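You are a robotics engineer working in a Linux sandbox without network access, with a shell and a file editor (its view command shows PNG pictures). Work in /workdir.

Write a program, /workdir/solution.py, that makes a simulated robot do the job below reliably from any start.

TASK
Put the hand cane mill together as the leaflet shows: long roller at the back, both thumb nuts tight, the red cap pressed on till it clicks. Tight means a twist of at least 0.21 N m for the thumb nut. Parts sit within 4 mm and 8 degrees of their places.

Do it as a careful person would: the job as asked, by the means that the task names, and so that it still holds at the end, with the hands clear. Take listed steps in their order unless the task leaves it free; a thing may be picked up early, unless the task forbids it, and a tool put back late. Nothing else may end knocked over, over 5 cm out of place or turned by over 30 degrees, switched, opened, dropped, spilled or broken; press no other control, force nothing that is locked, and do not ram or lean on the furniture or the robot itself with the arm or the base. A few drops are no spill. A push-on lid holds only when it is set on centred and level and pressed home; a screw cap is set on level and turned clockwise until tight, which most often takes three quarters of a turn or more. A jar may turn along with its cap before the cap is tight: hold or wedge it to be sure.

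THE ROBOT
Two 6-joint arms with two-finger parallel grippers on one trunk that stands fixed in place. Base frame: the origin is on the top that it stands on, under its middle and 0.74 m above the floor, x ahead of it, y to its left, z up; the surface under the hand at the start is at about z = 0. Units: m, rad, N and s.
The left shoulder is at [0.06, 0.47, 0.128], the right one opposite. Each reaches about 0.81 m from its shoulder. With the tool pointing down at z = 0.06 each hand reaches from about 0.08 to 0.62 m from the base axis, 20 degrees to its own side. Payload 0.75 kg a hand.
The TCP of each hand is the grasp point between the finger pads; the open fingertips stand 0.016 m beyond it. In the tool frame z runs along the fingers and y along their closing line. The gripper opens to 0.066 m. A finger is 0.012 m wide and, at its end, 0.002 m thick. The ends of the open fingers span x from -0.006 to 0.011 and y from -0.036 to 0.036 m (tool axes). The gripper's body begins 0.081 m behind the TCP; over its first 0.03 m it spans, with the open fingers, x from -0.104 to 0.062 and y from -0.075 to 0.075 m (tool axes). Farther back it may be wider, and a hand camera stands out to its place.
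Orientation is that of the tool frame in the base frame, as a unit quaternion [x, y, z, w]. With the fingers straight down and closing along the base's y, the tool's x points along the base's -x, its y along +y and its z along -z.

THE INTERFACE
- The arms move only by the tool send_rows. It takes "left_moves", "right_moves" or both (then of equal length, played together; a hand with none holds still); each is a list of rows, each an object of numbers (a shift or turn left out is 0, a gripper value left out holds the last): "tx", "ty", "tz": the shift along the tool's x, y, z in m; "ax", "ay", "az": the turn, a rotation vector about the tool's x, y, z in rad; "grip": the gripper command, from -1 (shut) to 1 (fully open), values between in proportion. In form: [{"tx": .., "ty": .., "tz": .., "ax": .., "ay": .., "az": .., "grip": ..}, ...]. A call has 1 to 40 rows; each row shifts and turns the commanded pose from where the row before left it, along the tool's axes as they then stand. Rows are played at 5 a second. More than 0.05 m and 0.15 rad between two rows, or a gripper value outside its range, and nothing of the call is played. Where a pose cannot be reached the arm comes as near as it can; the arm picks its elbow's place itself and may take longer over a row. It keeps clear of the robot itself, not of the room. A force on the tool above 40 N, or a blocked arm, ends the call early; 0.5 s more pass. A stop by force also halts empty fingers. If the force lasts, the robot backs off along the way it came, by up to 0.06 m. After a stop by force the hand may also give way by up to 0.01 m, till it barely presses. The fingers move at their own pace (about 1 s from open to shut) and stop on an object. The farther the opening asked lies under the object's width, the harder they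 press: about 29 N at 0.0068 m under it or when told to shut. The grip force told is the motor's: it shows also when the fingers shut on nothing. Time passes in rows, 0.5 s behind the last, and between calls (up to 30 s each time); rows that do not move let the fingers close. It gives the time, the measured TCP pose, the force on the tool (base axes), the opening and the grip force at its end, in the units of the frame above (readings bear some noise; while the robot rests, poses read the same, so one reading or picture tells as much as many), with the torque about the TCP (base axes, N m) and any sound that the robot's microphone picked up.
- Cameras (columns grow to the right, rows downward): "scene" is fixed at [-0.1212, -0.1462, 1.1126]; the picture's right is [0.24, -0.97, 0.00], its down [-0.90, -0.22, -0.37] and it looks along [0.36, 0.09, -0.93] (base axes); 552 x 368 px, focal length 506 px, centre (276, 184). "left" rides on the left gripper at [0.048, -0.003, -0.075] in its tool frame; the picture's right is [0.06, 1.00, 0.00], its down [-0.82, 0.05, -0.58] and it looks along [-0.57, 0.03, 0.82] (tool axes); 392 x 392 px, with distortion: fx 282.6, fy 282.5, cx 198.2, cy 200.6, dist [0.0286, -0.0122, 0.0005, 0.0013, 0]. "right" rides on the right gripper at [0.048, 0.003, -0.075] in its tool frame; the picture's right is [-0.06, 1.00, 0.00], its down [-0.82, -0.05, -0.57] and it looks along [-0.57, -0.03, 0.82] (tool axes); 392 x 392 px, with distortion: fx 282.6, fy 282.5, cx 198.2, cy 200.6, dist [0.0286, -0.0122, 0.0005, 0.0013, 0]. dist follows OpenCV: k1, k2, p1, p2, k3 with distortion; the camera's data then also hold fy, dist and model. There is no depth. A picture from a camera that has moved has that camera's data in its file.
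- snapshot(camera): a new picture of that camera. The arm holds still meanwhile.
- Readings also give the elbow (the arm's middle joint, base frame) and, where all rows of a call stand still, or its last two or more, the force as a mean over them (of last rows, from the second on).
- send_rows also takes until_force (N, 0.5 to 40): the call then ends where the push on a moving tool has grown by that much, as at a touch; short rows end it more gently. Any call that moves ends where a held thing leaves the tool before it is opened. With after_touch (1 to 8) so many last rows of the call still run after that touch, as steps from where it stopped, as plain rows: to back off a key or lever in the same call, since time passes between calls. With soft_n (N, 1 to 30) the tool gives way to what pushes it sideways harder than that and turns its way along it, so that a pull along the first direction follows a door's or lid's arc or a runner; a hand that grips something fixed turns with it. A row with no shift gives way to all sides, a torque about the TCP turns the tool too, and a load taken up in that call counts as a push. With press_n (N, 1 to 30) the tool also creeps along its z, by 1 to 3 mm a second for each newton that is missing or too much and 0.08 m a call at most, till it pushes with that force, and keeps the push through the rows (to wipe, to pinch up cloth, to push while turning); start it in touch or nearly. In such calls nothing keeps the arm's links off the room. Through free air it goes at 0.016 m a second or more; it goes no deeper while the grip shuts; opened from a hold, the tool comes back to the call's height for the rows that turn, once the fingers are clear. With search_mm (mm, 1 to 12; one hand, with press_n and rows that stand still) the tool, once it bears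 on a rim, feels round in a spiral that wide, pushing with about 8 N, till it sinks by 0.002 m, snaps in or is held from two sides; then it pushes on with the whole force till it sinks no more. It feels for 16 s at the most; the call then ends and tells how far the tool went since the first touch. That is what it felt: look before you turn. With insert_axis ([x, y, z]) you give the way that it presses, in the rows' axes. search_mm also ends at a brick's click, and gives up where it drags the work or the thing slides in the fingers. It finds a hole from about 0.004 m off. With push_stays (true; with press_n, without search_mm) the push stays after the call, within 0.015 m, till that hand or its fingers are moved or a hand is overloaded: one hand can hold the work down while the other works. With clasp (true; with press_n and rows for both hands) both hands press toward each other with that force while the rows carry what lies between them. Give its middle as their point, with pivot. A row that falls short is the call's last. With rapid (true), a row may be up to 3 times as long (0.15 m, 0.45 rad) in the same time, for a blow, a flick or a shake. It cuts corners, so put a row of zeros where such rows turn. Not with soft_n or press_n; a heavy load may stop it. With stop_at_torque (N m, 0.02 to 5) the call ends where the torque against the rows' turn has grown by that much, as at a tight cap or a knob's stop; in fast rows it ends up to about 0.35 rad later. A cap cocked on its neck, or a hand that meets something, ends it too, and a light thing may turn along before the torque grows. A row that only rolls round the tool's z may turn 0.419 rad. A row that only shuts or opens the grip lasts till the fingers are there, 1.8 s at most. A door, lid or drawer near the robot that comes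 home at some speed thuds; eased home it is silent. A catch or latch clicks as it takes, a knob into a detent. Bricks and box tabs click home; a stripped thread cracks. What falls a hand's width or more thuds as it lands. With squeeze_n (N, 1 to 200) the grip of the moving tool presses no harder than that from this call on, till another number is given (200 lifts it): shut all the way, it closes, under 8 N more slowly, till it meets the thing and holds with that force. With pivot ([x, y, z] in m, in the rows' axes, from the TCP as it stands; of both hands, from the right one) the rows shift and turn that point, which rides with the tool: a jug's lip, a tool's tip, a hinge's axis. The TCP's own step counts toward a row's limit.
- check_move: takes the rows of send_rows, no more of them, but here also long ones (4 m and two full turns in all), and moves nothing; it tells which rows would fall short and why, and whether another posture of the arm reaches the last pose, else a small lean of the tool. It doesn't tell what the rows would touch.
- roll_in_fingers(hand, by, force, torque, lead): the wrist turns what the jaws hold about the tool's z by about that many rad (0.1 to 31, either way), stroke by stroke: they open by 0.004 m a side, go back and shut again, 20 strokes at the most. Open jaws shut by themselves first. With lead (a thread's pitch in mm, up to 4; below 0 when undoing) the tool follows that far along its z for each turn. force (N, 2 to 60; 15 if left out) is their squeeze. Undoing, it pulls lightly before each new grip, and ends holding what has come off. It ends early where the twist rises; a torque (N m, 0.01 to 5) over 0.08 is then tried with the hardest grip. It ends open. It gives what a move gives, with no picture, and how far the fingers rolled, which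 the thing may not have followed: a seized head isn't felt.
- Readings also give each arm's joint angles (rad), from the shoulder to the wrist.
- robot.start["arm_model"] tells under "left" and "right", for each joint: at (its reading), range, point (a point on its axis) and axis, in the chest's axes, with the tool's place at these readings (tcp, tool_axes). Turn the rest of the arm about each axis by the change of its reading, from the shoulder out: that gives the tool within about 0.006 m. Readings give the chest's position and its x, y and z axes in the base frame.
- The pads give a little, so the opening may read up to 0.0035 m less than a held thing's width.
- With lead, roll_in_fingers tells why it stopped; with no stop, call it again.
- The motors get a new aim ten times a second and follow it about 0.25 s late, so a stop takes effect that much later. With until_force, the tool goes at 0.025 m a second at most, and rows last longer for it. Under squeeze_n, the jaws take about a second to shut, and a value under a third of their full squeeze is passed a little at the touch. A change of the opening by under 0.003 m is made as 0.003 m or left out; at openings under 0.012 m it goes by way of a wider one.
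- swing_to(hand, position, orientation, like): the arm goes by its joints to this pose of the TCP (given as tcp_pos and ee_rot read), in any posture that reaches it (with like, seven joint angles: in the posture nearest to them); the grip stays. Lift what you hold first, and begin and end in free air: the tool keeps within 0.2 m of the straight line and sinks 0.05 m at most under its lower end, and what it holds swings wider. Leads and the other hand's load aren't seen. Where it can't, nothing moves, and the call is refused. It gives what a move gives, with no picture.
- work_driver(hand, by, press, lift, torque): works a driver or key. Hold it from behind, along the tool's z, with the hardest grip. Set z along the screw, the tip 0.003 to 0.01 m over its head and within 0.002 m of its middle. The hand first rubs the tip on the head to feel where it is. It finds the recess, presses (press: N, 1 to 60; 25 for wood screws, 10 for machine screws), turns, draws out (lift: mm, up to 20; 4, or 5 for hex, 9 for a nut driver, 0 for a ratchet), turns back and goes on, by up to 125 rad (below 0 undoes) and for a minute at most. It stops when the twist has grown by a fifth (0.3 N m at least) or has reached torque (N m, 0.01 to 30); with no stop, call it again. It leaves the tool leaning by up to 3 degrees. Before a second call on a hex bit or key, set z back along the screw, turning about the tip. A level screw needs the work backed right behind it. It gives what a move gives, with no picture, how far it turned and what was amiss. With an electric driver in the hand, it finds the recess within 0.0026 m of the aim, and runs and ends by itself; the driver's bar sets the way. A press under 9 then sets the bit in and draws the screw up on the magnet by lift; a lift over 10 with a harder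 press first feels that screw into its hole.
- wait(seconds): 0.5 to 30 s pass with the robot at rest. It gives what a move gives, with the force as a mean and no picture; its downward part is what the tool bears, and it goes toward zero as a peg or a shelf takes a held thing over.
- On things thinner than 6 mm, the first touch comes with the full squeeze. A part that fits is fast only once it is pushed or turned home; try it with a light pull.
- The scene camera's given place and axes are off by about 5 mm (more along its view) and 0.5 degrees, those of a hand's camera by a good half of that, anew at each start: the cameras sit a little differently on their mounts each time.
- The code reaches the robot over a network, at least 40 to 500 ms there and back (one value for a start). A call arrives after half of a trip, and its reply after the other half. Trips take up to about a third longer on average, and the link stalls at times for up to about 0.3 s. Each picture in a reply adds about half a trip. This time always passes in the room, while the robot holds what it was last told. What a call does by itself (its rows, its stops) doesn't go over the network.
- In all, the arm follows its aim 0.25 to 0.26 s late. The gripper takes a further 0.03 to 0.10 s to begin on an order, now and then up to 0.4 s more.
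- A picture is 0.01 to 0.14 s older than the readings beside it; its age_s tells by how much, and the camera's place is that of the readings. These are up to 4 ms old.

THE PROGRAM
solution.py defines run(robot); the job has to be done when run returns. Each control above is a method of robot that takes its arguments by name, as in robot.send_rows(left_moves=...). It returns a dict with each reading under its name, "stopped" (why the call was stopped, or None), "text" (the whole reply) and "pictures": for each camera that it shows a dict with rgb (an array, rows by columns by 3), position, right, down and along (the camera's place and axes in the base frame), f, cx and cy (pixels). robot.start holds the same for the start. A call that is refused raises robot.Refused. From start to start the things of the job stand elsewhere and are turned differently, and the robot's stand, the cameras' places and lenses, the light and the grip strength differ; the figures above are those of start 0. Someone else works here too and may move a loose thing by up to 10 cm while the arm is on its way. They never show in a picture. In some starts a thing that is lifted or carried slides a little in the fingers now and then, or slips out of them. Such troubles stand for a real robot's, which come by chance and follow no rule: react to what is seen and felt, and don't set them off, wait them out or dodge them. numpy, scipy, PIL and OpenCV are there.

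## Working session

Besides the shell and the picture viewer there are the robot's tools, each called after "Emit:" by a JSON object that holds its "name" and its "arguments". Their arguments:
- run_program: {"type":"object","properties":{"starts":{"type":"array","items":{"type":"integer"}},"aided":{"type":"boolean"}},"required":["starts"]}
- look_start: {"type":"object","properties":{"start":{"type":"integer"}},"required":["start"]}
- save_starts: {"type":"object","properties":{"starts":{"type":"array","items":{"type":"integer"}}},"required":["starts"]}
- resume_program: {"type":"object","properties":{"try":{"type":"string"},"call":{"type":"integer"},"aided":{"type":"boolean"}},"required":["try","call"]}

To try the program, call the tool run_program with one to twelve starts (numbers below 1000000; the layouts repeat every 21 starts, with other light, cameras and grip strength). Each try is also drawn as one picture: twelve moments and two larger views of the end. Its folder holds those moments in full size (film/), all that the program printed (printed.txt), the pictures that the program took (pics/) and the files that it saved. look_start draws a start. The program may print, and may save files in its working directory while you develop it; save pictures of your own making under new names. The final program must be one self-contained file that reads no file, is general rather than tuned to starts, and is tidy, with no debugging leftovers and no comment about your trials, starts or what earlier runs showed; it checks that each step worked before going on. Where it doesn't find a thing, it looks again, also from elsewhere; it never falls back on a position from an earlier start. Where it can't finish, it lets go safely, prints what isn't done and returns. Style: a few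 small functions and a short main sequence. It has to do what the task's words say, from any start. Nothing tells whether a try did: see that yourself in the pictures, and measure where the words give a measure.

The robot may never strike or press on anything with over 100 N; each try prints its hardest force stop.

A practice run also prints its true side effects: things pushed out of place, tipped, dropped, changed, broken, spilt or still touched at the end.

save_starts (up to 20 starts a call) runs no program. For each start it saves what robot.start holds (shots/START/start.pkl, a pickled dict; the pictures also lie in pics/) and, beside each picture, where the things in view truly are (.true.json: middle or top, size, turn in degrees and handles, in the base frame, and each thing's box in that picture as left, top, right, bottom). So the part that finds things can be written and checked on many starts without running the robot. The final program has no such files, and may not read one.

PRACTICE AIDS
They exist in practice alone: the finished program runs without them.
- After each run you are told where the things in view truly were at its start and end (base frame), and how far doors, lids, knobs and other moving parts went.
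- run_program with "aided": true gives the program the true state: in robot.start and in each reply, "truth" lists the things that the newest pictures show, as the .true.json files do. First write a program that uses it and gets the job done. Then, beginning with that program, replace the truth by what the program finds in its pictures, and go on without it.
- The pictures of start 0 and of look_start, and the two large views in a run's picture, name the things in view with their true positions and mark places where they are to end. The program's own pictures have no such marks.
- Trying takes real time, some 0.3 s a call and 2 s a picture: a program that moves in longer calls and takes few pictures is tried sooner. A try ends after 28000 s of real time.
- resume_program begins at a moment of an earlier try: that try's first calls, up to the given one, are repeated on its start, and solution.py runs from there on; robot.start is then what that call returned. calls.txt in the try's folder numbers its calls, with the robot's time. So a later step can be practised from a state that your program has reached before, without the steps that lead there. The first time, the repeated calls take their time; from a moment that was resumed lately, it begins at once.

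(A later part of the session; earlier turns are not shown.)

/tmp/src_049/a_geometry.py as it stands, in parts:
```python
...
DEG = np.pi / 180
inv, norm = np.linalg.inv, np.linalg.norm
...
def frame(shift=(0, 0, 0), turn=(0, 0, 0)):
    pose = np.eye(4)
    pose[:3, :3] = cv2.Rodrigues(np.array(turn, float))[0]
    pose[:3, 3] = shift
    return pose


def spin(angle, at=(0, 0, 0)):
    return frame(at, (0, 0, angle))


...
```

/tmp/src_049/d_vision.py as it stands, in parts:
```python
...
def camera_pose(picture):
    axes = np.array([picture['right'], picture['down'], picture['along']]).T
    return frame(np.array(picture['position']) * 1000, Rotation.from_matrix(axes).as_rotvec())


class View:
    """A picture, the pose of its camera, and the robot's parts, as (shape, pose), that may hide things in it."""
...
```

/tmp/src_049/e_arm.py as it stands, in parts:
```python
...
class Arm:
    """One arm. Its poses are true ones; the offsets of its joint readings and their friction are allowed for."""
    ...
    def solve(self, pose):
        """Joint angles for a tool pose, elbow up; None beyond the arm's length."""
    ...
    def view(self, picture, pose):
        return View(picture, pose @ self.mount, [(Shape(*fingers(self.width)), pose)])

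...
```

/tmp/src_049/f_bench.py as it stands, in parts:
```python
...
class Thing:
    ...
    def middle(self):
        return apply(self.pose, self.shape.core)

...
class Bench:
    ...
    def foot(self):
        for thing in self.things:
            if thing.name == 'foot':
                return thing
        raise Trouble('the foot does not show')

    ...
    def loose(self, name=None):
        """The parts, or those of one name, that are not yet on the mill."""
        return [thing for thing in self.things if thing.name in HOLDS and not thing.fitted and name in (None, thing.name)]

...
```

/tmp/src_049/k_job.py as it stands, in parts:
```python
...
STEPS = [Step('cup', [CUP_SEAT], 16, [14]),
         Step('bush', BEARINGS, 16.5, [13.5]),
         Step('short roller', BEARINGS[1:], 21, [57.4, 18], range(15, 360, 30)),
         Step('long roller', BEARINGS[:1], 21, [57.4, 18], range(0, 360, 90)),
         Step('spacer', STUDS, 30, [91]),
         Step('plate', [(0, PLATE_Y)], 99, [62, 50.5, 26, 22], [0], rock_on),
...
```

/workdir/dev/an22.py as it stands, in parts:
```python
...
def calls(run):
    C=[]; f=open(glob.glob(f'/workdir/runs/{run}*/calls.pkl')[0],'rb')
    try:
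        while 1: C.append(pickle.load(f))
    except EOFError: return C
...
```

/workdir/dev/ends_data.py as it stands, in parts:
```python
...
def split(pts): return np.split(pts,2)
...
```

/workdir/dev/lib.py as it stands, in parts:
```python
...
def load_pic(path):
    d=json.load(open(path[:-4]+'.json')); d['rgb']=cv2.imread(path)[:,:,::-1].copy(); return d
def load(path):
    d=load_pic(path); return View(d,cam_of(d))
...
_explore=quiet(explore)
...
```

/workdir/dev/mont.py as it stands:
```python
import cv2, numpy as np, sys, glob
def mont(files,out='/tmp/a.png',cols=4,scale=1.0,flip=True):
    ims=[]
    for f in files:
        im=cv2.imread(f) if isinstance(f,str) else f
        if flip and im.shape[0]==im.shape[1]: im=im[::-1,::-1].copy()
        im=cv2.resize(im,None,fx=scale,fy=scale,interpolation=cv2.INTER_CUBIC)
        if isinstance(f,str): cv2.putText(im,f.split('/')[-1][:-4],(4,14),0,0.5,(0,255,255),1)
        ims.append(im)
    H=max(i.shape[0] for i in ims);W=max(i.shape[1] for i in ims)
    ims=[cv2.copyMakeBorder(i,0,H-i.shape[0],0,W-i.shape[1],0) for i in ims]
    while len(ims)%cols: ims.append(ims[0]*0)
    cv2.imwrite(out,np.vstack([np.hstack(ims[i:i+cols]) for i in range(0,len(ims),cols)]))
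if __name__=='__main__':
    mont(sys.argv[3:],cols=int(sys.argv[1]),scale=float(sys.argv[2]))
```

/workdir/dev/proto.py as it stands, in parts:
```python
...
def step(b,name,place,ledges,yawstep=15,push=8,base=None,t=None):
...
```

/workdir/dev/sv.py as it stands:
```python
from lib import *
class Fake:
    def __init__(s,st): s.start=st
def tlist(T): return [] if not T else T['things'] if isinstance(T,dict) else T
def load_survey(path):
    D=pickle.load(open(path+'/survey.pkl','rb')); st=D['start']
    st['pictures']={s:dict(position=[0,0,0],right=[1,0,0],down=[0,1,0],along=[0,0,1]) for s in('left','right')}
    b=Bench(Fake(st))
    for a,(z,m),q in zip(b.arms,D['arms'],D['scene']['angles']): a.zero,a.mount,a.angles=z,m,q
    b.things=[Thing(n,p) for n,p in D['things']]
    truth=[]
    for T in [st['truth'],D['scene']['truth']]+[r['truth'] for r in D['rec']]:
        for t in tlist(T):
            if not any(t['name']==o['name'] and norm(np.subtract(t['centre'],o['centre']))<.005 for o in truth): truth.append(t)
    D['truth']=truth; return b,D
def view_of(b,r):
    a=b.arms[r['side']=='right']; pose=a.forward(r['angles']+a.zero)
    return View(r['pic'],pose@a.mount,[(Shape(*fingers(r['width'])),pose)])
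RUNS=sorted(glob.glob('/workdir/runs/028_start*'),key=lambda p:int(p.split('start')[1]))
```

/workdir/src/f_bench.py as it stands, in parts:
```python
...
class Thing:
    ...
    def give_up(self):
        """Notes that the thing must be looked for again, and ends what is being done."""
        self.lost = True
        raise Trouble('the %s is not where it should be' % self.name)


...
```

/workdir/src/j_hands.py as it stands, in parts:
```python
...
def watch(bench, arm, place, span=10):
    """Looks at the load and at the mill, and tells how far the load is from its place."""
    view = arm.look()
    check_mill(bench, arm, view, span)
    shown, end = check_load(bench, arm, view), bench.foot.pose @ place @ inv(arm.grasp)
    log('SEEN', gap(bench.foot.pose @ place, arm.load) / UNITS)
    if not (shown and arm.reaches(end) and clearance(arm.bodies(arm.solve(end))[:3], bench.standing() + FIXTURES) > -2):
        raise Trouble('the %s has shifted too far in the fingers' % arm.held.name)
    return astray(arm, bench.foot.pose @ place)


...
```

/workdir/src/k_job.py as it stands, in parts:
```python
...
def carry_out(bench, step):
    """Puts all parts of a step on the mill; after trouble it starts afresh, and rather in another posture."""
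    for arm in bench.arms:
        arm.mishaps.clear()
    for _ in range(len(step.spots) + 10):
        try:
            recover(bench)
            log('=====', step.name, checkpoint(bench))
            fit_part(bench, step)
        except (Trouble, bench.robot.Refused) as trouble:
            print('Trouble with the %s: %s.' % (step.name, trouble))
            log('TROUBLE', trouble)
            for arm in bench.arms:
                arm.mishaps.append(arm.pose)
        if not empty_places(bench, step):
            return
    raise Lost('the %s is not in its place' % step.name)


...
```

View /tmp/b.png

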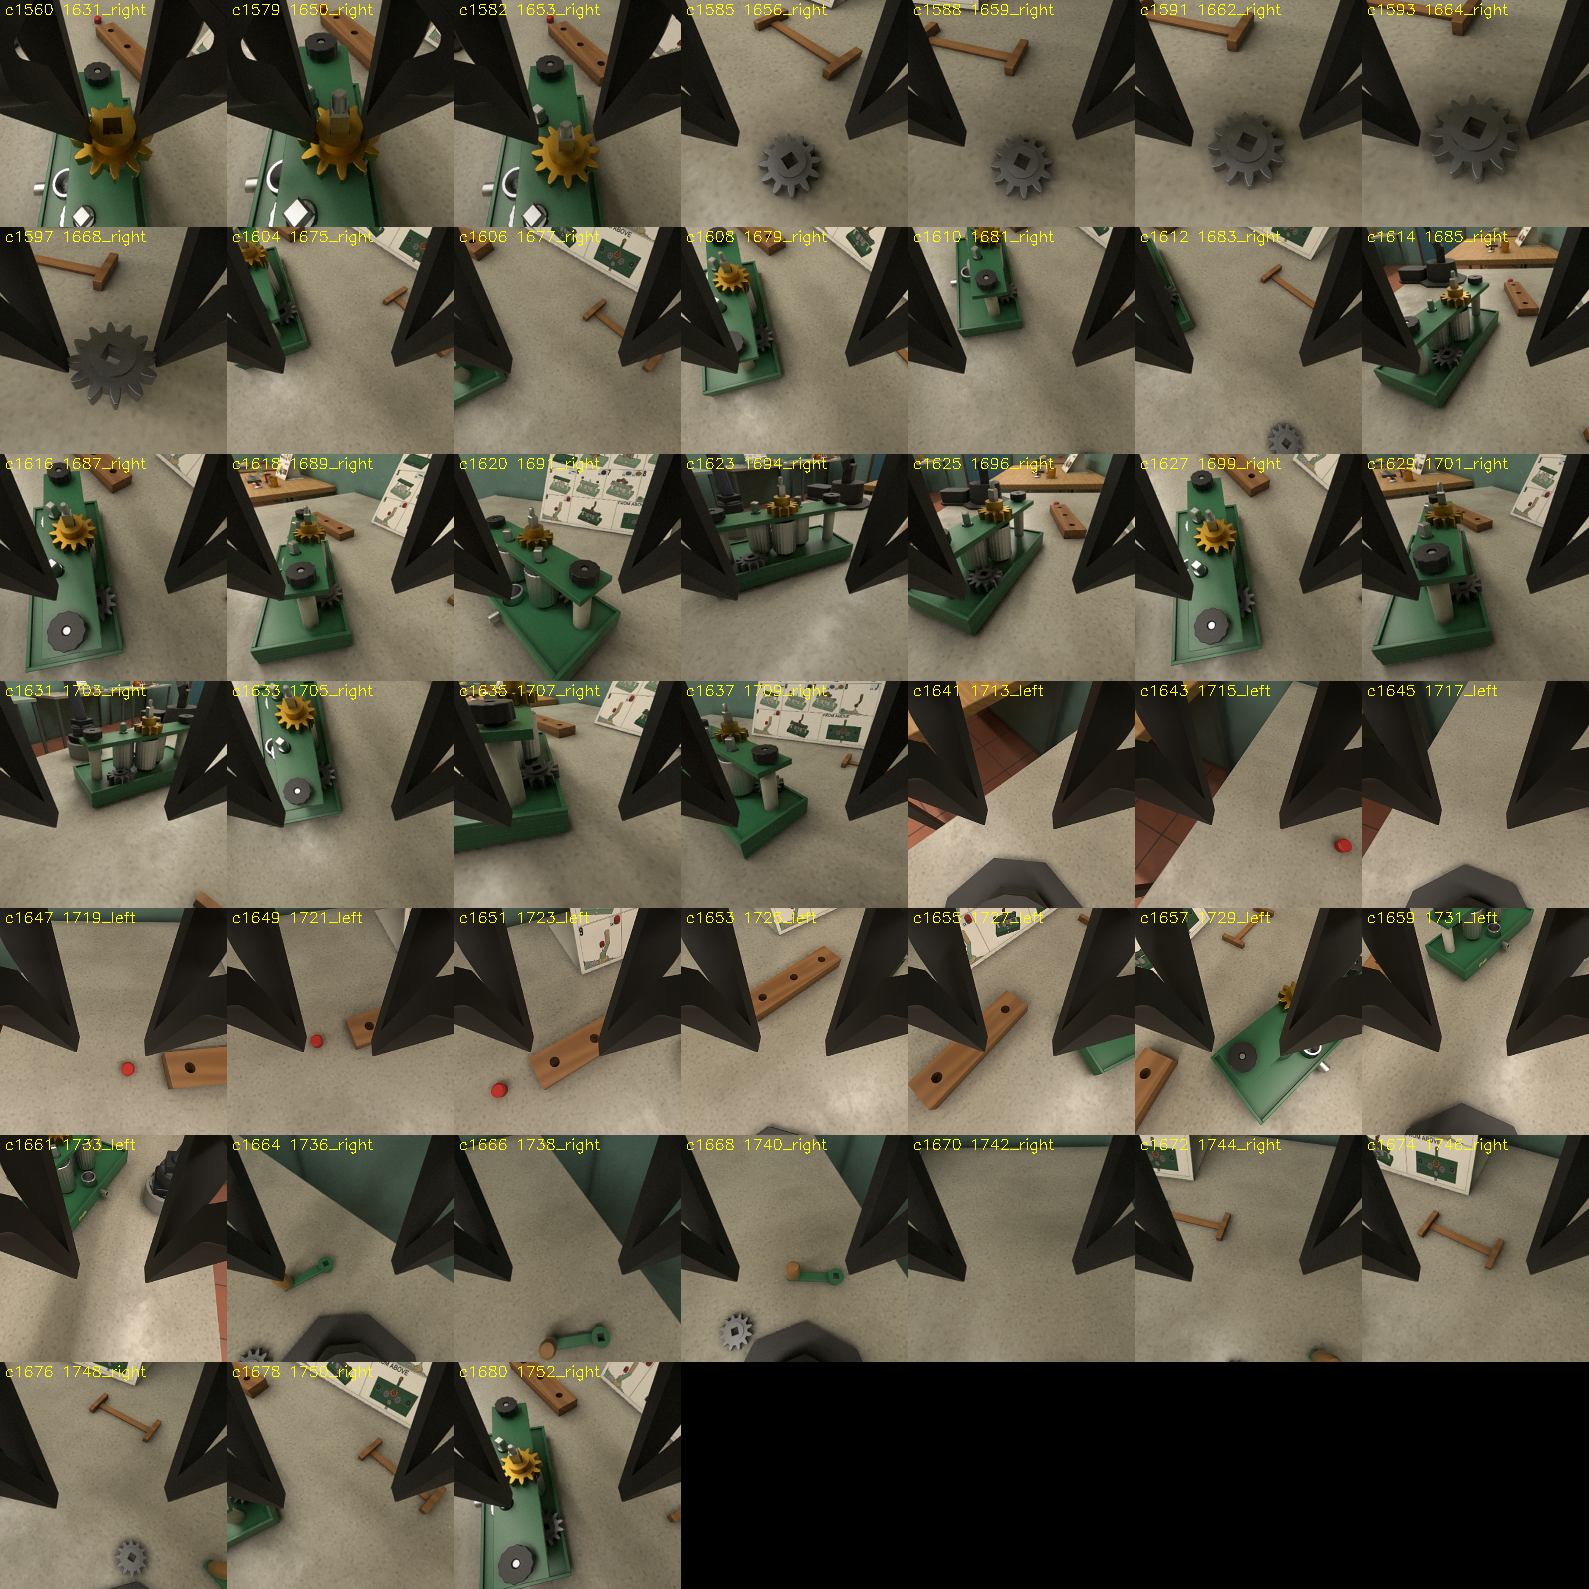

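View /tmp/a.png

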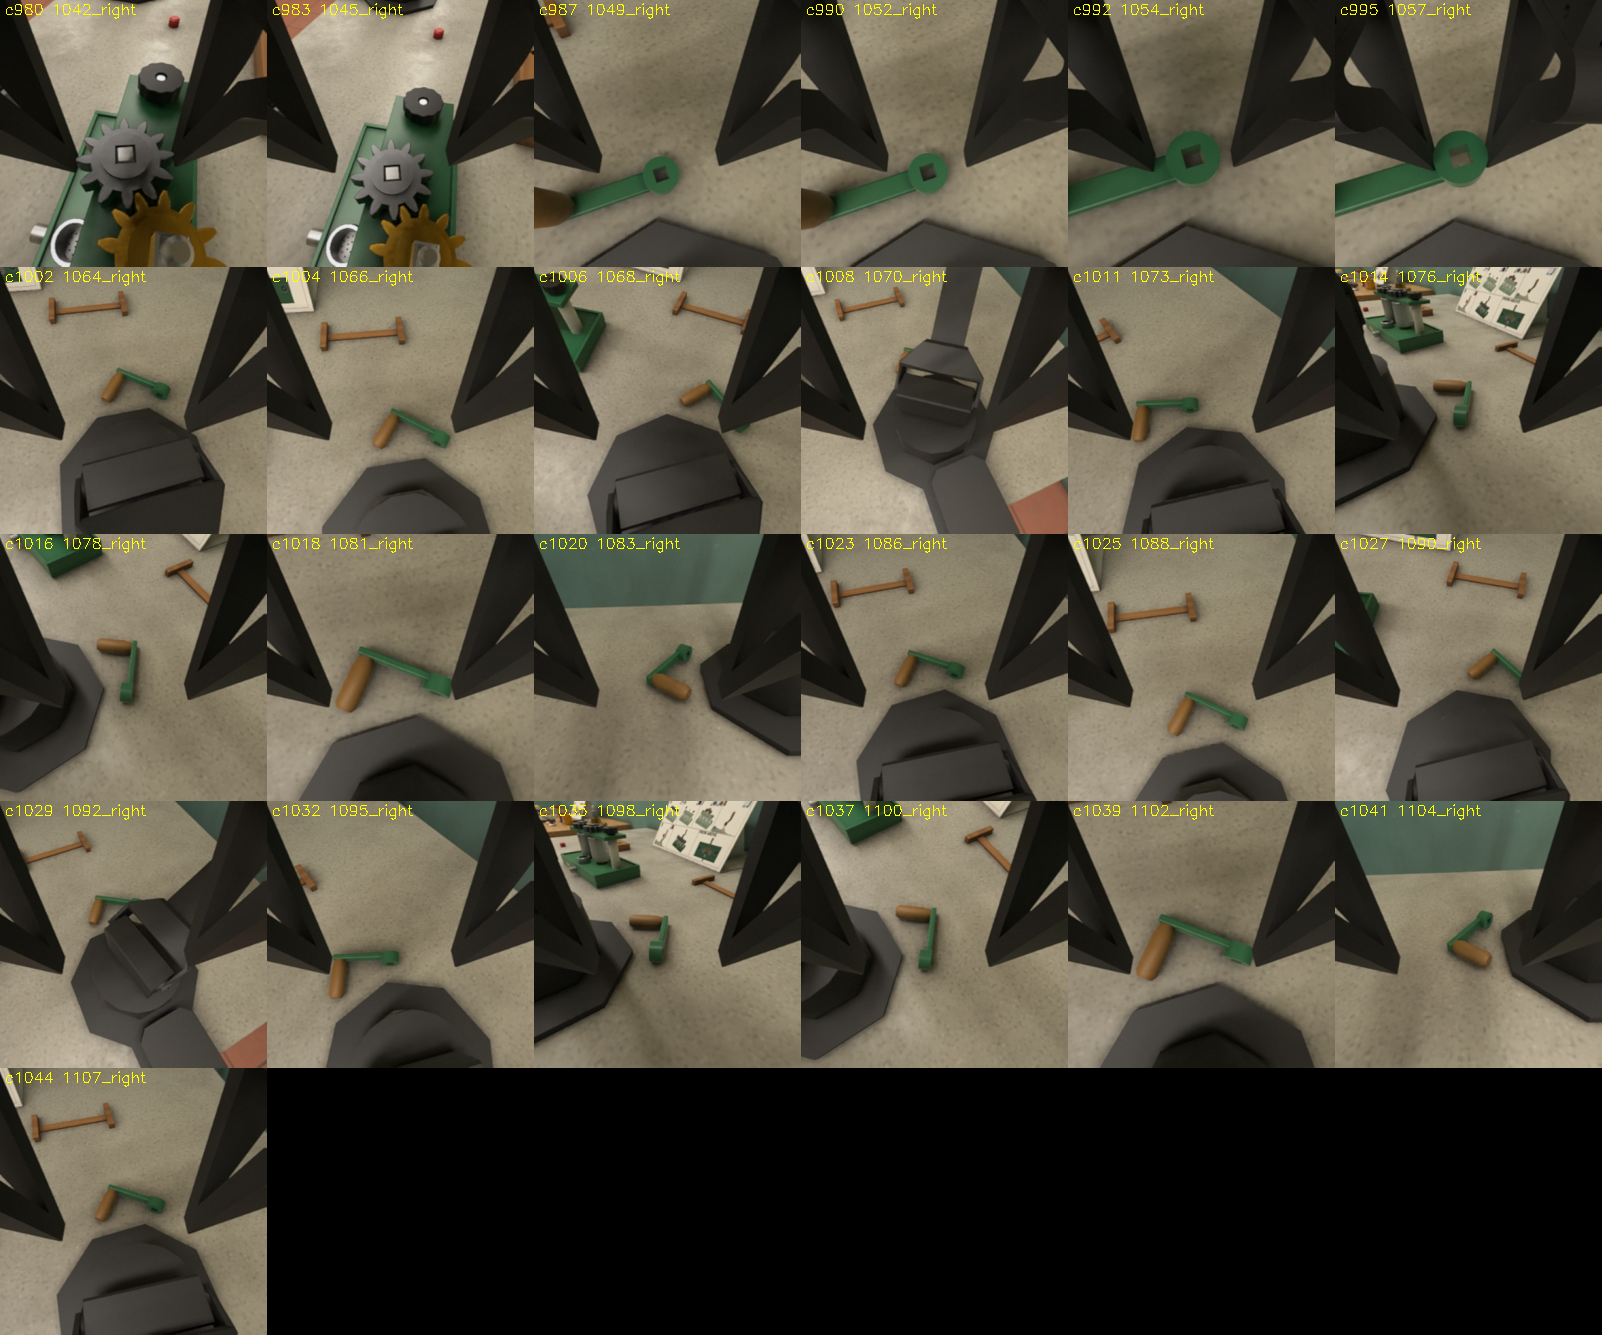

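```bash
cd /workdir; for r in $(ls runs | cut -c1-3 | sort -u | awk '$1>=36'); do for d in runs/${r}_*; do if grep -q "put together\|Stopped" $d/printed.txt 2>/dev/null; then echo "$(basename $d): $(grep -v 'put together' $d/printed.txt | sed 's/Trouble with the //; s/the \(left\|right\) arm stopped short/DROP/; s/is not where it should be/MOVED/; s/has shifted too far in the fingers/SLID/' | uniq | cut -c1-70 | tr '\n' '|' | cut -c1-260)"; fi; done; done
```

```text
040_start23: 
040_start33: plate: DROP.|crank: the crank SLID.|
040_start34: long roller: the long roller MOVED.|long roller: DROP.|nut: the nut left the fingers.|nut: it found no way there; nothing moved.|nut: the nut left the fingers.|nut: DROP.|
040_start35: bush: the bush MOVED.|cap: the cap SLID.|cap: the cap MOVED.|
041_start36: bush: DROP.|bush: the bush MOVED.|gear: the gear MOVED.|gear: no way to take the gear to its place.|cap: the cap does not sit in its place.|
041_start37: bush: the bush MOVED.|bush: the fingers do not get round the bush.|
041_start38: bush: the bush MOVED.|gear: DROP.|cap: the cap does not go in.|cap: DROP.|
041_start39: nut: the nut does not get tight.|nut: no way to take the nut to its place.|Stopped: the nut does not show anywhere. Not done: nut, drive gear, ge|
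041_start40: 
041_start41: long roller: the fingers hold the roller by its corners.|
041_start42: 
041_start43: cap: the cap SLID.|cap: the cap left the fingers.|
041_start45: 
041_start47: bush: the bush MOVED.|
041_start49: spacer: the fingers do not get round the spacer.|gear: DROP.|
041_start50: cap: the cap SLID.|cap: the cap left the fingers.|cap: the cap MOVED.|
042_start51: cup: the cup MOVED.|
042_start52: bush: DROP.|long roller: DROP.|nut: DROP.|
042_start53: 
042_start54: nut: the nut MOVED.|
042_start55: cup: the cup MOVED.|long roller: DROP.|
042_start56: 
042_start57: 
042_start58: cup: the cup SLID.|bush: the bush SLID.|short roller: the short roller SLID.|gear: DROP.|cap: DROP.|Stopped: the cap is not in its place. Not done: cap.|
042_start59: cap: the cap MOVED.|
042_start60: nut: the nut MOVED.|
042_start61: bush: the bush MOVED.|
042_start62: long roller: the fingers hold the roller by its corners.|gear: the gear MOVED.|gear: no way to take the gear to its place.|
043_start63: spacer: the spacer does not sit in its place.|
043_start64: bush: DROP.|long roller: DROP.|plate: the plate SLID.|
043_start65: 
043_start66: bush: the bush MOVED.|
043_start67: short roller: the fingers do not get round the short roller.|
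043_start68: 
043_start69: 
043_start70: bush: the bush SLID.|short roller: the fingers hold the roller by its corners.|short roller: DROP.|short roller: the fingers hold the roller by its corners.|Stopped: the short roller is not in its place. Not done: short roller,|
043_start71: 
043_start72: spacer: the spacer SLID.|
043_start73: bush: the bush MOVED.|
043_start74: long roller: the fingers hold the roller by its corners.|plate: DROP.|drive gear: DROP.|crank: DROP.|
047_start75: bush: the bush MOVED.|bush: the bush SLID.|
047_start76: long roller: the long roller MOVED.|cap: the cap SLID.|cap: the cap MOVED.|
047_start77: spacer: the fingers do not get round the spacer.|gear: DROP.|crank: the crank MOVED.|crank: the crank left the fingers.|
047_start78: 
047_start79: bush: the bush SLID.|
047_start80: 
047_start81: drive gear: the drive gear does not sit in its place.|drive gear: the drive gear does not go in.|drive gear: the drive gear MOVED.|
047_start82: 
047_start83: bush: the bush MOVED.|long roller: the fingers are not on the flats of the roller.|
047_start84: bush: the bush MOVED.|
050_start85: short roller: DROP.|
050_start86: 
050_start87: 
050_start88: cup: the cup MOVED.|
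050_start89: plate: the plate SLID.|plate: DROP.|gear: DROP.|Stopped: the gear does not show anywhere. Not done: gear, crank, cap.|
050_start90: nut: the nut MOVED.|nut: the nut left the fingers.|nut: DROP.|nut: the nut MOVED.|nut: DROP.|Stopped: the nut does not show anywhere. Not done: nut, drive gear, ge|
050_start91: short roller: DROP.|
050_start92: spacer: the spacer does not sit in its place.|spacer: the spacer MOVED.|crank: DROP.|crank: no way to take the crank to its place.|Stopped: the crank is not in its place. Not done: crank, cap.|
050_start93: bush: the fingers do not get round the bush.|spacer: the spacer SLID.|cap: the cap MOVED.|
050_start94: long roller: the long roller SLID.|long roller: the long roller MOVED.|
050_start95: long roller: DROP.|nut: DROP.|Stopped: the nut does not show anywhere. Not done: nut, drive gear, ge|
050_start96: bush: the bush SLID.|
```

```bash
cd /workdir; cat src/d_vision.py; sed -n 1,8p src/f_bench.py; sed -n 40,200p dev/lib.py; cat dev/stub.sh
```

```text
# ---------------------------------------------------------------- fitting shapes to pictures

FAINT = 0.06
Fit = namedtuple('Fit', 'pose quality count')


def camera_pose(picture):
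    axes = np.array([picture['right'], picture['down'], picture['along']]).T
    return frame(np.array(picture['position']) * 1000, Rotation.from_matrix(axes).as_rotvec())


class View:
    """A picture, the pose of its camera, and the robot's parts, as (shape, pose), that may hide things in it."""

    def __init__(self, picture, camera, screens=()):
        self.image = picture['rgb'].astype(np.uint8)
        self.size = np.array(self.image.shape[1::-1])
        self.focal = np.array([picture['f'], picture.get('fy', picture['f'])])
        self.centre = np.array([picture['cx'], picture['cy']]) - 0.5
        self.dist = np.array(picture.get('dist', np.zeros(5)), float)
        self.camera, self.screens = camera, [(shape, inv(camera) @ pose) for shape, pose in screens]
        self.arm = self.angles = self.blur = self.field = None

    def pixels(self, points):
        local = apply(inv(self.camera), points)
        x, y = np.moveaxis(local[..., :2] / np.maximum(local[..., 2:], 1), -1, 0)
        r2, (k1, k2, p1, p2, _) = np.minimum(x * x + y * y, 1.5), self.dist
        gain = 1 + k1 * r2 + k2 * r2 * r2
        return np.stack([x * gain + 2 * p1 * x * y + p2 * (r2 + 2 * x * x),
                         y * gain + 2 * p2 * x * y + p1 * (r2 + 2 * y * y)], -1) * self.focal + self.centre

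    def rays(self, pixels):
        flat = cv2.undistortPoints(((np.reshape(pixels, (-1, 1, 2)) - self.centre) / self.focal), np.eye(3), self.dist)
        return unit(np.c_[flat[:, 0], np.ones(len(flat))] @ self.camera[:3, :3].T)

    def frames(self, points):
        pixels = self.pixels(points)
        return ((pixels > 2) & (pixels < self.size - 3)).all(1) & (apply(inv(self.camera), points)[:, 2] > 20)

    def sees(self, points, screens=()):
        eye, seen = self.camera[:3, 3], self.frames(points)
        for shape, pose in [*[(shape, self.camera @ pose) for shape, pose in self.screens], *screens]:
            back = inv(pose)
            seen[seen] = ~shape.hides(apply(back, eye), apply(back, points[seen] + 2 * unit(eye - points[seen])), 0.7)
        return seen

    def outline(self, shape, pose, spacing):
        """The shape's edge points, so many pixels apart: places, inward directions, inward pixel normals, cues."""
        eye = self.camera[:3, 3]
        points, along, cues = shape.outline(apply(inv(pose), eye), spacing * norm(apply(pose, shape.middle) - eye) / self.focal[0])
        points, along = apply(pose, points), along @ pose[:3, :3].T
        normals = unit(self.pixels(points + 0.1 * along) - self.pixels(points))[:, ::-1] * [1, -1]
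        return points, unit(np.cross(along, points - eye)), normals, cues

    def edges(self, shape, pose, screens=(), spacing=3):
        """The part of the outline that shows: places, inward directions, pixels, inward pixel normals, cues."""
        points, inward, normals, cues = self.outline(shape, pose, spacing)
        seen = self.sees(points, screens)
        return points[seen], inward[seen], self.pixels(points[seen]), normals[seen], cues[seen]

    def sample(self, pixels):
        pixels = pixels.astype(np.float32)
        return cv2.remap(self.image, pixels[..., 0], pixels[..., 1], cv2.INTER_LINEAR, borderMode=cv2.BORDER_REPLICATE) / np.float32(255)

    def softened(self, blur):
        return cv2.GaussianBlur(self.image / np.float32(255), (0, 0), blur)

    def contrast(self, pixels, normals, cues, span):
        """The colour step of the right kind at each offset along the normals."""
        line = pixels[:, None] + np.arange(-span - 2, span + 3)[:, None] * normals[:, None]
        side = (normals[:, ::-1] * [1, -1])[:, None]
        colours = sum(self.sample(line + k * side) for k in (-1, 0, 1)) / 3
        steps = (colours[:, 2:] - colours[:, :-2]) / (colours.mean((1, 2)) + 0.1)[:, None, None]
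        return np.where(cues[:, None] > 0, (steps * COLOUR_STEPS[cues][:, None]).sum(2).clip(0), norm(steps, axis=2))

    def clear_of(self, screens):
        """1 at the pixels that are well clear of the robot's parts and the screens, else 0."""
        pixels = np.mgrid[:self.size[1]:3, :self.size[0]:3][::-1].transpose(1, 2, 0) + 1.0
        far = self.camera[:3, 3] + 2000 * self.rays(pixels.clip(3, self.size - 4))
        return cv2.erode(cv2.resize(np.uint8(self.sees(far, screens)).reshape(pixels.shape[:2]), self.size), np.ones((7, 7)))

    @cached_property
    def free(self):
        return self.clear_of(())

    def without(self, screens):
        """The same view with no edges where the screens are."""
        twin = copy.copy(self)
        twin.free, twin.blur = self.clear_of(screens), None
        return twin

    def directions(self, blur):
        """For each pixel and cue, the direction of the edge there as x and y; without a cue, its angle is doubled."""
        if blur != self.blur:
            soft = np.log(self.softened(0.8) + 0.06)
            steps = cv2.Sobel(soft, -1, 1, 0, scale=0.25) + 1j * cv2.Sobel(soft, -1, 0, 1, scale=0.25)
            signed = steps @ unit(COLOUR_STEPS[1:]).T
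            energy = length(abs(steps))[..., None] ** 2
            layers = np.dstack([(steps ** 2).sum(2, keepdims=True) / (energy + FAINT ** 2),
                                signed * abs(signed) / (0.93 * abs(signed) ** 2 + 0.07 * energy + FAINT ** 2)])
            layers = cv2.GaussianBlur((layers * self.free[..., None]).astype(np.complex64).view(np.float32), (0, 0), blur)
            layers[[0, -1]] = layers[:, [0, -1]] = 0
            self.blur, self.field = blur, (127 * layers).astype(np.int8).reshape(*layers.shape[:2], -1, 2)
        return self.field

    def support(self, pixels, normals, cues, blur):
        """Up to 1 where the picture has edges of the given kinds and directions; about 0 on chance ones."""
        x, y = np.moveaxis(np.clip(pixels + 0.5, 0, self.size - 1).astype(int), -1, 0)
        wanted = (normals @ [1, 1j]) ** np.where(cues > 0, 1, 2) / 127
        found = self.directions(blur)[y, x, cues]
        return found[..., 0] * wanted.real + found[..., 1] * wanted.imag

    @cached_property
    def tints(self):
        """For each of the tints, the pixels that have it, with small holes filled."""
        soft = np.log(self.softened(1.3) + 0.03)
        return {tint: cv2.morphologyEx(np.uint8(soft @ COLOUR_STEPS[tint] > least) * self.free, cv2.MORPH_CLOSE, np.ones((19, 19)))
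                for tint, least in ((GREEN, 0.25), (BRASS, 0.45), (RED, 0.9))}

    def nearest_edges(self, pixels, normals, cues, span):
        """Offsets of the likeliest edges along the normals, and weights from 0 to 1."""
        contrast = self.contrast(pixels, normals, cues, span)
        a, b, c = contrast[:, :-2], contrast[:, 1:-1], contrast[:, 2:]
        offsets = np.arange(-span, span + 1) + np.clip(0.5 * (a - c) / np.minimum(a - 2 * b + c, -1e-6), -0.5, 0.5)
        strength = b * ((b >= a) & (b > c))
        best = np.arange(len(b)), (np.sqrt(strength) * np.exp(-0.8 * (offsets / span) ** 2)).argmax(1)
        return offsets[best], np.clip((strength[best] - 0.04) / 0.1, 0, 1)


def search(view, shape, pose, moves, count, screens=()):
    """The poses, among moves @ pose, at which the shape's outline meets the most edges."""
    points, _, _, normals, cues = view.edges(shape, pose, screens, 5)
    if len(points) < 8:
        return [pose]
    moved = points @ moves[:, :3, :3].transpose(0, 2, 1) + moves[:, None, :3, 3]
    scores = view.support(view.pixels(moved), normals, cues, 1).mean(1)
    return moves[np.argsort(-scores)[:count]] @ pose


def slide(view, shape, pose, span, screens=()):
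    """Shifts the pose across the picture to where its outline meets the most edges."""
    points, _, pixels, normals, cues = view.edges(shape, pose, screens, 4)
    if len(points) < 10:
        return pose
    reach = int(1.42 * span) + 1
    support = cv2.GaussianBlur(np.tanh(5 * view.contrast(pixels, normals, cues, reach)), (7, 1), 1)
    shifts = np.mgrid[-span:span + 1, -span:span + 1].reshape(2, -1).T
    columns = np.round(normals @ shifts.T).astype(int) + reach + 1
    score = np.take_along_axis(support, columns, 1).mean(0) - 0.03 * (norm(shifts, axis=1) / span) ** 2
    was, now = view.rays([pixels.mean(0), pixels.mean(0) + shifts[score.argmax()]])
    return frame((now - was) * norm(points.mean(0) - view.camera[:3, 3])) @ pose


def fit(views, shape, guess, sigma, about=None, start=None, spans=(5, 3, 2, 2), screens=()):
    """Fits a shape's edges to the views. The guess holds within sigma (three shifts and turns of frame about)."""
    about = frame(guess[:3, 3]) if about is None else about
    grip, pose = inv(guess) @ about, guess if start is None else start
    prior = np.diag(1 / np.array(sigma, float) ** 2)
    for span in spans:
        here, rows = pose @ grip, []
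        for view in views:
            points, inward, pixels, normals, cues = view.edges(shape, pose, screens)
            if len(points):
                offsets, weights = view.nearest_edges(pixels, normals, cues, span)
                gain = ((view.pixels(points + 0.1 * inward) - pixels) * normals).sum(1) / 0.1
                pull = gain[:, None] * inward @ here[:3, :3]
                rows.append(np.c_[pull, np.cross(apply(inv(here), points), pull), offsets, weights, 0.6 + 0.2 * abs(gain)])
        if sum(map(len, rows)) < 10:
            return Fit(pose, 0, 0)
        rows, step = np.vstack(rows), np.zeros(6)
        slopes, (offsets, weights, slack) = rows[:, :6], rows[:, 6:].T
        for scale in np.array([0.6, 0.35, 0.25, 0.25]) * span:
            trust = 0.25 * weights / (scale + (offsets - slopes @ step) ** 2 / scale) ** 2
            step = np.linalg.solve(slopes.T @ (trust[:, None] * slopes) + prior,
                                   slopes.T @ (trust * offsets) - prior @ gap(about, here))
        pose = here @ nudge(step) @ inv(grip)
    return Fit(pose, np.mean(weights * (abs(offsets - slopes @ step) < slack)), len(rows))


def refit(view, shape, guess, span, sigma, screens):
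    """Fits a shape to one view, in which it may be up to span pixels from the guess."""
    return fit([view], shape, guess, sigma, start=slide(view, shape, guess, span, screens), screens=screens)


# ---------------------------------------------------------------- the bench: what stands where, and moving over it

FIXTURES = [(Shape(rod((60, 0), (60, 75)), rod((35, 75), (35, 600))), frame()),
            *[(Shape(rod((105, 0), (105, 12)), rod((70, 12), (70, 150))), frame((60, y, 0))) for y in (-470, 470)]]


DBG={'n':0,'on':False,'calls':0}
def name_of(shape): return next((k for k,v in SHAPES.items() if v is shape),'?')
def dbg(view,items,text,screens=()):
    if not DBG['on']: return
    os.makedirs('dbg',exist_ok=True); DBG['n']+=1
    cv2.imwrite(f"dbg/{DBG['n']:04d}.jpg",overlay(view,items,2,screens,f"{DBG['n']} c{DBG['calls']} {text}"))
_fit=fit
def fit(views,shape,guess,sigma,*a,**k):
    r=_fit(views,shape,guess,sigma,*a,**k)
    if DBG['on'] and views:
        dbg(views[-1],[(shape,r.pose)],f'{name_of(shape)} q{r.quality:.2f} n{r.count}',k.get('screens',()))
    return r
def log(*a):
    with open('log.txt','a') as f: print(f"c{DBG['calls']} #{DBG['n']}",*a,file=f)
TIMES={}; T0=time.time()
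def times(): print('wall',round(time.time()-T0),'cpu',round(time.process_time()),{k:(n,round(t)) for k,(n,t) in TIMES.items()})
class Spy:
    def __init__(s,robot): s.r=robot; s.start=robot.start; s.Refused=robot.Refused; DBG['on']=True
    def __getattr__(s,name):
        def call(**k):
            t0=time.time(); r=getattr(s.r,name)(**k); DBG['calls']+=1; e=TIMES.setdefault(name,[0,0]); e[0]+=1; e[1]+=time.time()-t0
            DBG['time']=r.get('time_s',DBG.get('time'))
            if r.get('truth'):
                DBG['truth']=r['truth']
                for t in tlist(r['truth']): DBG.setdefault('seen',{})[t['name'],*np.round(t['centre'],2)]=t
            with open('calls.pkl','ab') as f: pickle.dump((name,k,{a:b for a,b in r.items() if a!='pictures'}),f)
            extra=[l for l in r['text'].split('\n') if not l.startswith(('stops so far','truth','left_','right_','time_s','chest','left joints','right joints'))]
            if extra and name!='snapshot': log('   ROBOT',name,' / '.join(extra)[:600])
            return r
        return call

UNITS=np.array([1,1,1,DEG,DEG,DEG])
def tlist(T): return [] if not T else T['things'] if isinstance(T,dict) else T
def tr(name):
    T=tlist(DBG.get('truth')); f=[x for x in T if x['name']=='mill foot']
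    if not f: return None
    F=truth_pose(f[0])[1]; P=[(apply(inv(F),np.array(x['centre'])*1000),x) for x in T if NAMES.get(x['name'],x['name'])==name]
    return [(p.round(1).tolist(),round(x['yaw']-f[0]['yaw'])%360,x['tilt']) for p,x in P if abs(p[0])<140 and abs(p[1])<70]
def checkpoint(b):
    os.makedirs('state',exist_ok=True)
    keep=('zero','shift','way','shoulder','mount','aim','drift','angles','width','clicks')
    pickle.dump(([{k:getattr(a,k) for k in keep} for a in b.arms],[dict(vars(t)) for t in b.things]),open(f"state/{DBG['calls']}.pkl",'wb'))
    return f"t{DBG.get('time',0):.0f} cpu{time.process_time():.0f}"
def restore(robot,path):
    A,T=pickle.load(open(path,'rb'))
    robot.start.setdefault('pictures',{})
    for s in('left','right'): robot.start['pictures'][s]=dict(position=[0,0,0],right=[1,0,0],down=[0,1,0],along=[0,0,1])
    b=Bench(robot)
    for a,v in zip(b.arms,A): vars(a).update(v)
    for v in T: t=Thing(v['name'],v['pose']); vars(t).update(v); b.things.append(t)
    return b
def pack(view): return dict(rgb=view.image,f=view.focal[0],fy=view.focal[1],cx=view.centre[0]+.5,cy=view.centre[1]+.5,dist=view.dist),view.camera
def quiet(f):
    def g(*a,**k):
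        on=DBG['on']; DBG['on']=False
        try: return f(*a,**k)
        finally: DBG['on']=on
    return g
def record(kind,bench,arm,view,**k):
    with open('views.pkl','ab') as f: pickle.dump(dict(kind=kind,view=pack(view),side=arm.side,pose=arm.pose,width=arm.width,grasp=arm.grasp,first=arm.first_grasp,held=bench.things.index(arm.held) if arm.held else None,things=[dict(vars(t)) for t in bench.things],call=DBG['calls'],truth=DBG.get('truth'),**k),f)
_check_load=quiet(check_load)
def check_load(bench,arm,view):
    record('load',bench,arm,view)
    try: return _check_load(bench,arm,view)
    finally: dbg(view,[(arm.held.shape,arm.load)],'load '+arm.held.name,bench.standing())
_check_mill=check_mill
def check_mill(bench,arm,view,span):
    record('mill',bench,arm,view,span=span); return _check_mill(bench,arm,view,span)
_look=Arm.look
def look(self): DBG['view']=_look(self); return DBG['view']
Arm.look=look
_sight=quiet(sight)
def sight(bench,arm,thing,span,sigma):
    before=thing.pose,thing.known
    try: return _sight(bench,arm,thing,span,sigma)
    finally:
        record('sight',bench,arm,DBG['view'],thing=bench.things.index(thing),before=before,span=span,sigma=sigma)
        dbg(DBG['view'],[(thing.shape,thing.pose)],'sight '+thing.name,bench.standing(thing))
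def audit(b):
    o=''
    for t in DBG.get('seen',{}).values():
        n,P=truth_pose(t)
        if P is None: continue
        c=[x for x in b.things if x.name==n and x.lying==(tilt_of(P)>1) and norm(x.middle-apply(P,x.shape.core))<(50 if x.lying else 15)]
        if not c: o+=f' MISSING {n}{P[:3,3].round()}'
        elif n in('plate','crank','foot') and abs(wrap(yaw_of(c[0].pose@inv(P))))>.1: o+=f' YAW {n} {wrap(yaw_of(c[0].pose@inv(P)))/DEG:.0f}'
    log('AUDIT',len(b.things),o)
_explore=quiet(explore)
def explore(b): _explore(b); audit(b)
look_again=quiet(look_again)
_settle=settle
def settle(views,shape,guess,screens):
    r=_settle(views,shape,guess,screens)
    with open('examine.pkl','ab') as f: pickle.dump(dict(views=[(pack(v),[(sh.points,v.camera@p) for sh,p in v.screens]) for v in views],name=name_of(shape),guess=guess,screens=[(name_of(a),p) for a,p in screens if name_of(a)!='?'],truth=DBG.get('truth'),call=DBG['calls']),f)
    DBG['on']=True
    for v in views: dbg(v,[(shape,r.pose)],f'examine q{r.quality:.2f}',screens)
    DBG['on']=False
    return r
_run=run
def run(robot):
    try: _run(Spy(robot))
    except Exception:
        import traceback; log('CRASH',traceback.format_exc()); raise
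    finally:
        import resource; log('END',DBG.get('time'),time.process_time(),resource.getrusage(0).ru_maxrss//1024,'MB')
def true_of(arm):
    L=[x for x in tlist(DBG.get('truth')) if arm.held and NAMES.get(x['name'],x['name'])==arm.held.name]; f=[x for x in tlist(DBG.get('truth')) if x['name']=='mill foot']
    if not L or not f: return ''
    x=min(L,key=lambda x:norm(np.array(x['centre'])*1000-arm.pose[:3,3])); p=apply(inv(truth_pose(f[0])[1]),np.array(x['centre'])*1000)
    return f"T({p[0]:.0f} {p[1]:.0f} {p[2]:.0f}) t{x['tilt']}"
printf "import sys; sys.path.insert(0,'/workdir/dev')\nfrom lib import run\n" > /workdir/solution.py
```

Emit:
{"name": "save_starts", "arguments": {"starts": [89,90,92,95]}}

```text
shots/89: start.pkl, pics/000_scene.true.json, pics/000_right.true.json, pics/000_left.true.json
shots/90: start.pkl, pics/000_scene.true.json, pics/000_right.true.json, pics/000_left.true.json
shots/92: start.pkl, pics/000_scene.true.json, pics/000_right.true.json, pics/000_left.true.json
shots/95: start.pkl, pics/000_scene.true.json, pics/000_right.true.json, pics/000_left.true.json
```

```bash
cd /workdir; ls shots/95 shots/95/pics; cat runs/050_start95/pics/747_right.json; echo; cat dev/dry.py | head -60; cat dev/resume.txt | head; ls -d runs/04[123]*/state | wc -l; nproc; free -g | head -2
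```

```text
shots/95:
pics
start.pkl

shots/95/pics:
000_left.json
000_left.png
000_left.true.json
000_right.json
000_right.png
000_right.true.json
000_scene.json
000_scene.png
000_scene.true.json
{"position": [0.2382, -0.2589, 0.2191], "right": [-0.7101, 0.7037, -0.0229], "down": [0.5089, 0.5354, 0.674], "along": [0.4866, 0.4669, -0.7384], "f": 282.6, "cx": 198.2, "cy": 200.6, "fy": 282.5, "dist": [0.0286, -0.0122, 0.0005, 0.0013, 0], "model": "radial", "age_s": 0.04}
from sv import *
import lib
class Kin:
    class Refused(Exception): pass
    def __init__(s,st): s.start=st
def dry(i):
    b,D=load_survey(RUNS[i]); b.robot=Kin(None); things,_=pickle.load(open(RUNS[i]+'/found.pkl','rb'))
    b.things=[Thing(n,p@spin(-np.pi/2) if n=='crank' and OLD else p) for n,p in things]
    b.things+=[Thing('wall',t.pose@frame((225,0,0))) for t in b.things if t.name=='leaflet']
    T=[truth_pose(t) for t in D['truth']]
    for t in b.things:
        c=[P for n,P in T if n==t.name and P is not None and norm(P[:3,3]-t.pose[:3,3])<15]
        if c and not t.lying and t.name!='foot': t.pose=frame(t.pose[:3,3])@spin(yaw_of(c[0]))
    out=[]
    def log(*a):
        if a[0]=='PLAN': out.append(f'{a[1][:2]}:{a[2][0]}{a[3]:.0f}/{a[5]}')
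        if a[0] in('SHIFT','TROUBLE'): out.append(f'[{a[0]} {a[1]}]')
    lib.log=log; lib.checkpoint=lambda b:0; lib.complete=lambda *a:None
    def follow(self,path,pace=30,free=True):
        for q in path:
            if not self.reaches(self.forward(q),-0.05): out.append('UNREACH')
        self.angles=path[-1]-self.zero; self.aim=self.forward(self.angles)
    def grip(self,w,newtons=200): self.width=max(w,self.held.hold.width-2) if self.held else w
    Arm.follow=follow; Arm.grip=grip; Arm.look=lambda s:None
    for a in b.arms: a.force=0
    lib.sight=lambda bench,arm,thing,span,sigma:setattr(thing,'pose',above(thing.pose,-thing.bottom) if thing.bottom<0 else thing.pose)
    lib.check_square=lambda arm:None; lib.outlook=lambda b,a,g,*_:g; lib.lower=lambda arm,seat,*a,**k: arm.move(seat@inv(arm.grasp))
    lib.check_load=lambda *a:True; lib.check_mill=lambda *a:None; lib.refit=lambda v,s,g,*a:Fit(g,1,100)
    def put(bench,arm,place,ledges):
        arm.move(bench.foot.pose@place@inv(arm.grasp))
        if arm.held.name=='nut': out.append('R%.1f'%np.diff(lib.wrist_range(bench,arm))[0])
        t=lib.let_go(arm)
        if t.name=='cap':
            t0=time.time(); arm,P=lib.plan_press(bench,t,apply(t.pose,(0,0,19))); bench.park(bench.other(arm)); arm.grip(0); bench.travel(arm,above(P,20)); out.append('P%.0f/%.1fs'%(180-tilt_of(P)/DEG,time.time()-t0))
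        return t
    t0=time.time()
    try:
        for st in STEPS: lib.screw_on=put if st.name=="nut" else None; lib.carry_out(b,st._replace(put=put))
    except (Trouble,Lost,AttributeError) as e: out.append("FAILED "+str(e))
    lib.withdraw(b)
    print(RUNS[i].split('_')[-1],' '.join(out),round(time.time()-t0),flush=True)
OLD=True
if __name__=='__main__':
    for i in map(int,sys.argv[1:]): dry(i)
032_start22/state/533.pkl 032_start29/state/689.pkl 032_start31/state/700.pkl
24
2
               total        used        free      shared  buff/cache   available
Mem:               3           0           3           0           0           3
```

```bash
cd /workdir/dev; export OMP_NUM_THREADS=1 OPENBLAS_NUM_THREADS=1; cat > replay.py <<'E'
"""Rebuilds the calibration and the things of a built run from its pictures."""
from lib import *
import lib
lib.log=lambda *a:None
def pics(run):
    r='/workdir/runs/'+run
    P=sorted([p for p in glob.glob(r+'/pics/*.png') if not os.path.basename(p).startswith('000_')],key=lambda p:int(os.path.basename(p).split('_')[0]))
    return dict(zip([int(l.split()[0]) for l in open(r+'/calls.txt') if 'snapshot' in l],P))
class Fake:
    class Refused(Exception): pass
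    def __init__(s,start): s.start=start
def set_arm(arm,pic):
    pose=camera_pose(pic)@inv(arm.mount0); pose[:3,3]+=arm.shift; arm.angles=arm.solve(pose)
def view_at(b,run,call,width=66):
    p=pics(run)[call]; pic=load_pic(p)
    if 'scene' in p: return View(pic,camera_pose(pic))
    arm=b.arms['right' in p]; set_arm(arm,pic); arm.width=width
    v=arm.view(pic,arm.pose); v.arm,v.angles=arm,arm.angles; return v
def rebuild(run):
    f=f'/tmp/bench_{run}.pkl'
    b=Bench(Fake(pickle.load(open(f'/workdir/shots/{run.split("start")[1]}/start.pkl','rb'))))
    for a in b.arms: a.mount0=a.mount
    keep=('zero','shift','shoulder','mount')
    if os.path.exists(f):
        A,T=pickle.load(open(f,'rb'))
        for a,v in zip(b.arms,A): vars(a).update(v)
        b.things=[Thing(*t) for t in T]; return b
    Q=list(pics(run).items())
    def look(arm):
        c,p=Q.pop(0); assert arm.side in p,(c,p); return view_at(b,run,c)
    def snapshot(camera):
        c,p=Q.pop(0); assert 'scene' in p; return {'pictures':{'scene':load_pic(p)}}
    def follow(self,path,pace=30,free=True): self.angles=path[-1]-self.zero
    b.robot.snapshot=snapshot; Arm.look=look; Arm.follow=follow; Arm.rezero=lambda s:None; Arm.grip=lambda *a,**k:None
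    lib._explore(b); print('explored till',Q[0])
    pickle.dump(([{k:getattr(a,k) for k in keep} for a in b.arms],[(t.name,t.pose) for t in b.things]),open(f,'wb'))
    return b
def assemble(b,upto,extra=0):
    """Puts the parts of the steps before one on the mill, and so many of that step."""
    for st in STEPS:
        n=extra if st.name==upto else len(st.spots)
        for spot,t in list(zip(st.spots,b.loose(st.name)))[:n]:
            t.pose,t.fitted=b.foot.pose@frame((*spot,st.height))@spin((st.turns or [0])[0]*DEG),True
        if st.name==upto: break
if __name__=='__main__':
    for run in sys.argv[1:]:
        b=rebuild(run); print(run,[(t.name,t.middle.round()) for t in b.things][:6])
E
(python3 replay.py 050_start95 050_start89 > /tmp/r1.txt 2>&1 &) ; time python3 replay.py 050_start90 050_start92; sleep 5; cat /tmp/r1.txt
```

```text
explored till (108, '/workdir/runs/050_start90/pics/137_left.png')
050_start90 [('foot', array([211., -29.,  13.])), ('leaflet', array([618.,  56., 138.])), ('wall', array([808.,  55., 300.])), ('plate', array([ 420., -270.,   18.])), ('rack', array([401., 280.,  10.])), ('crank', array([ 279., -350.,    3.]))]
explored till (107, '/workdir/runs/050_start92/pics/135_left.png')
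050_start92 [('foot', array([ 229., -117.,   13.])), ('leaflet', array([ 598., -145.,  138.])), ('wall', array([ 788., -156.,  300.])), ('plate', array([ 414., -441.,   18.])), ('rack', array([386., 178.,  10.])), ('crank', array([ 194., -489.,    3.]))]
explored till (103, '/workdir/runs/050_start95/pics/128_left.png')
050_start95 [('foot', array([ 263., -112.,   13.])), ('leaflet', array([ 609., -156.,  138.])), ('wall', array([ 799., -163.,  300.])), ('plate', array([ 336., -499.,   18.])), ('rack', array([398., 181.,  10.])), ('crank', array([ 234., -594.,    3.]))]
explored till (109, '/workdir/runs/050_start89/pics/138_left.png')
050_start89 [('foot', array([205.,  -6.,  13.])), ('leaflet', array([627.,  -3., 138.])), ('wall', array([817.,   6., 300.])), ('plate', array([ 438., -248.,   18.])), ('rack', array([378., 251.,  10.])), ('crank', array([ 230., -550.,    3.]))]
real	3m43.289s
user	3m40.029s
sys	0m0.367s
```

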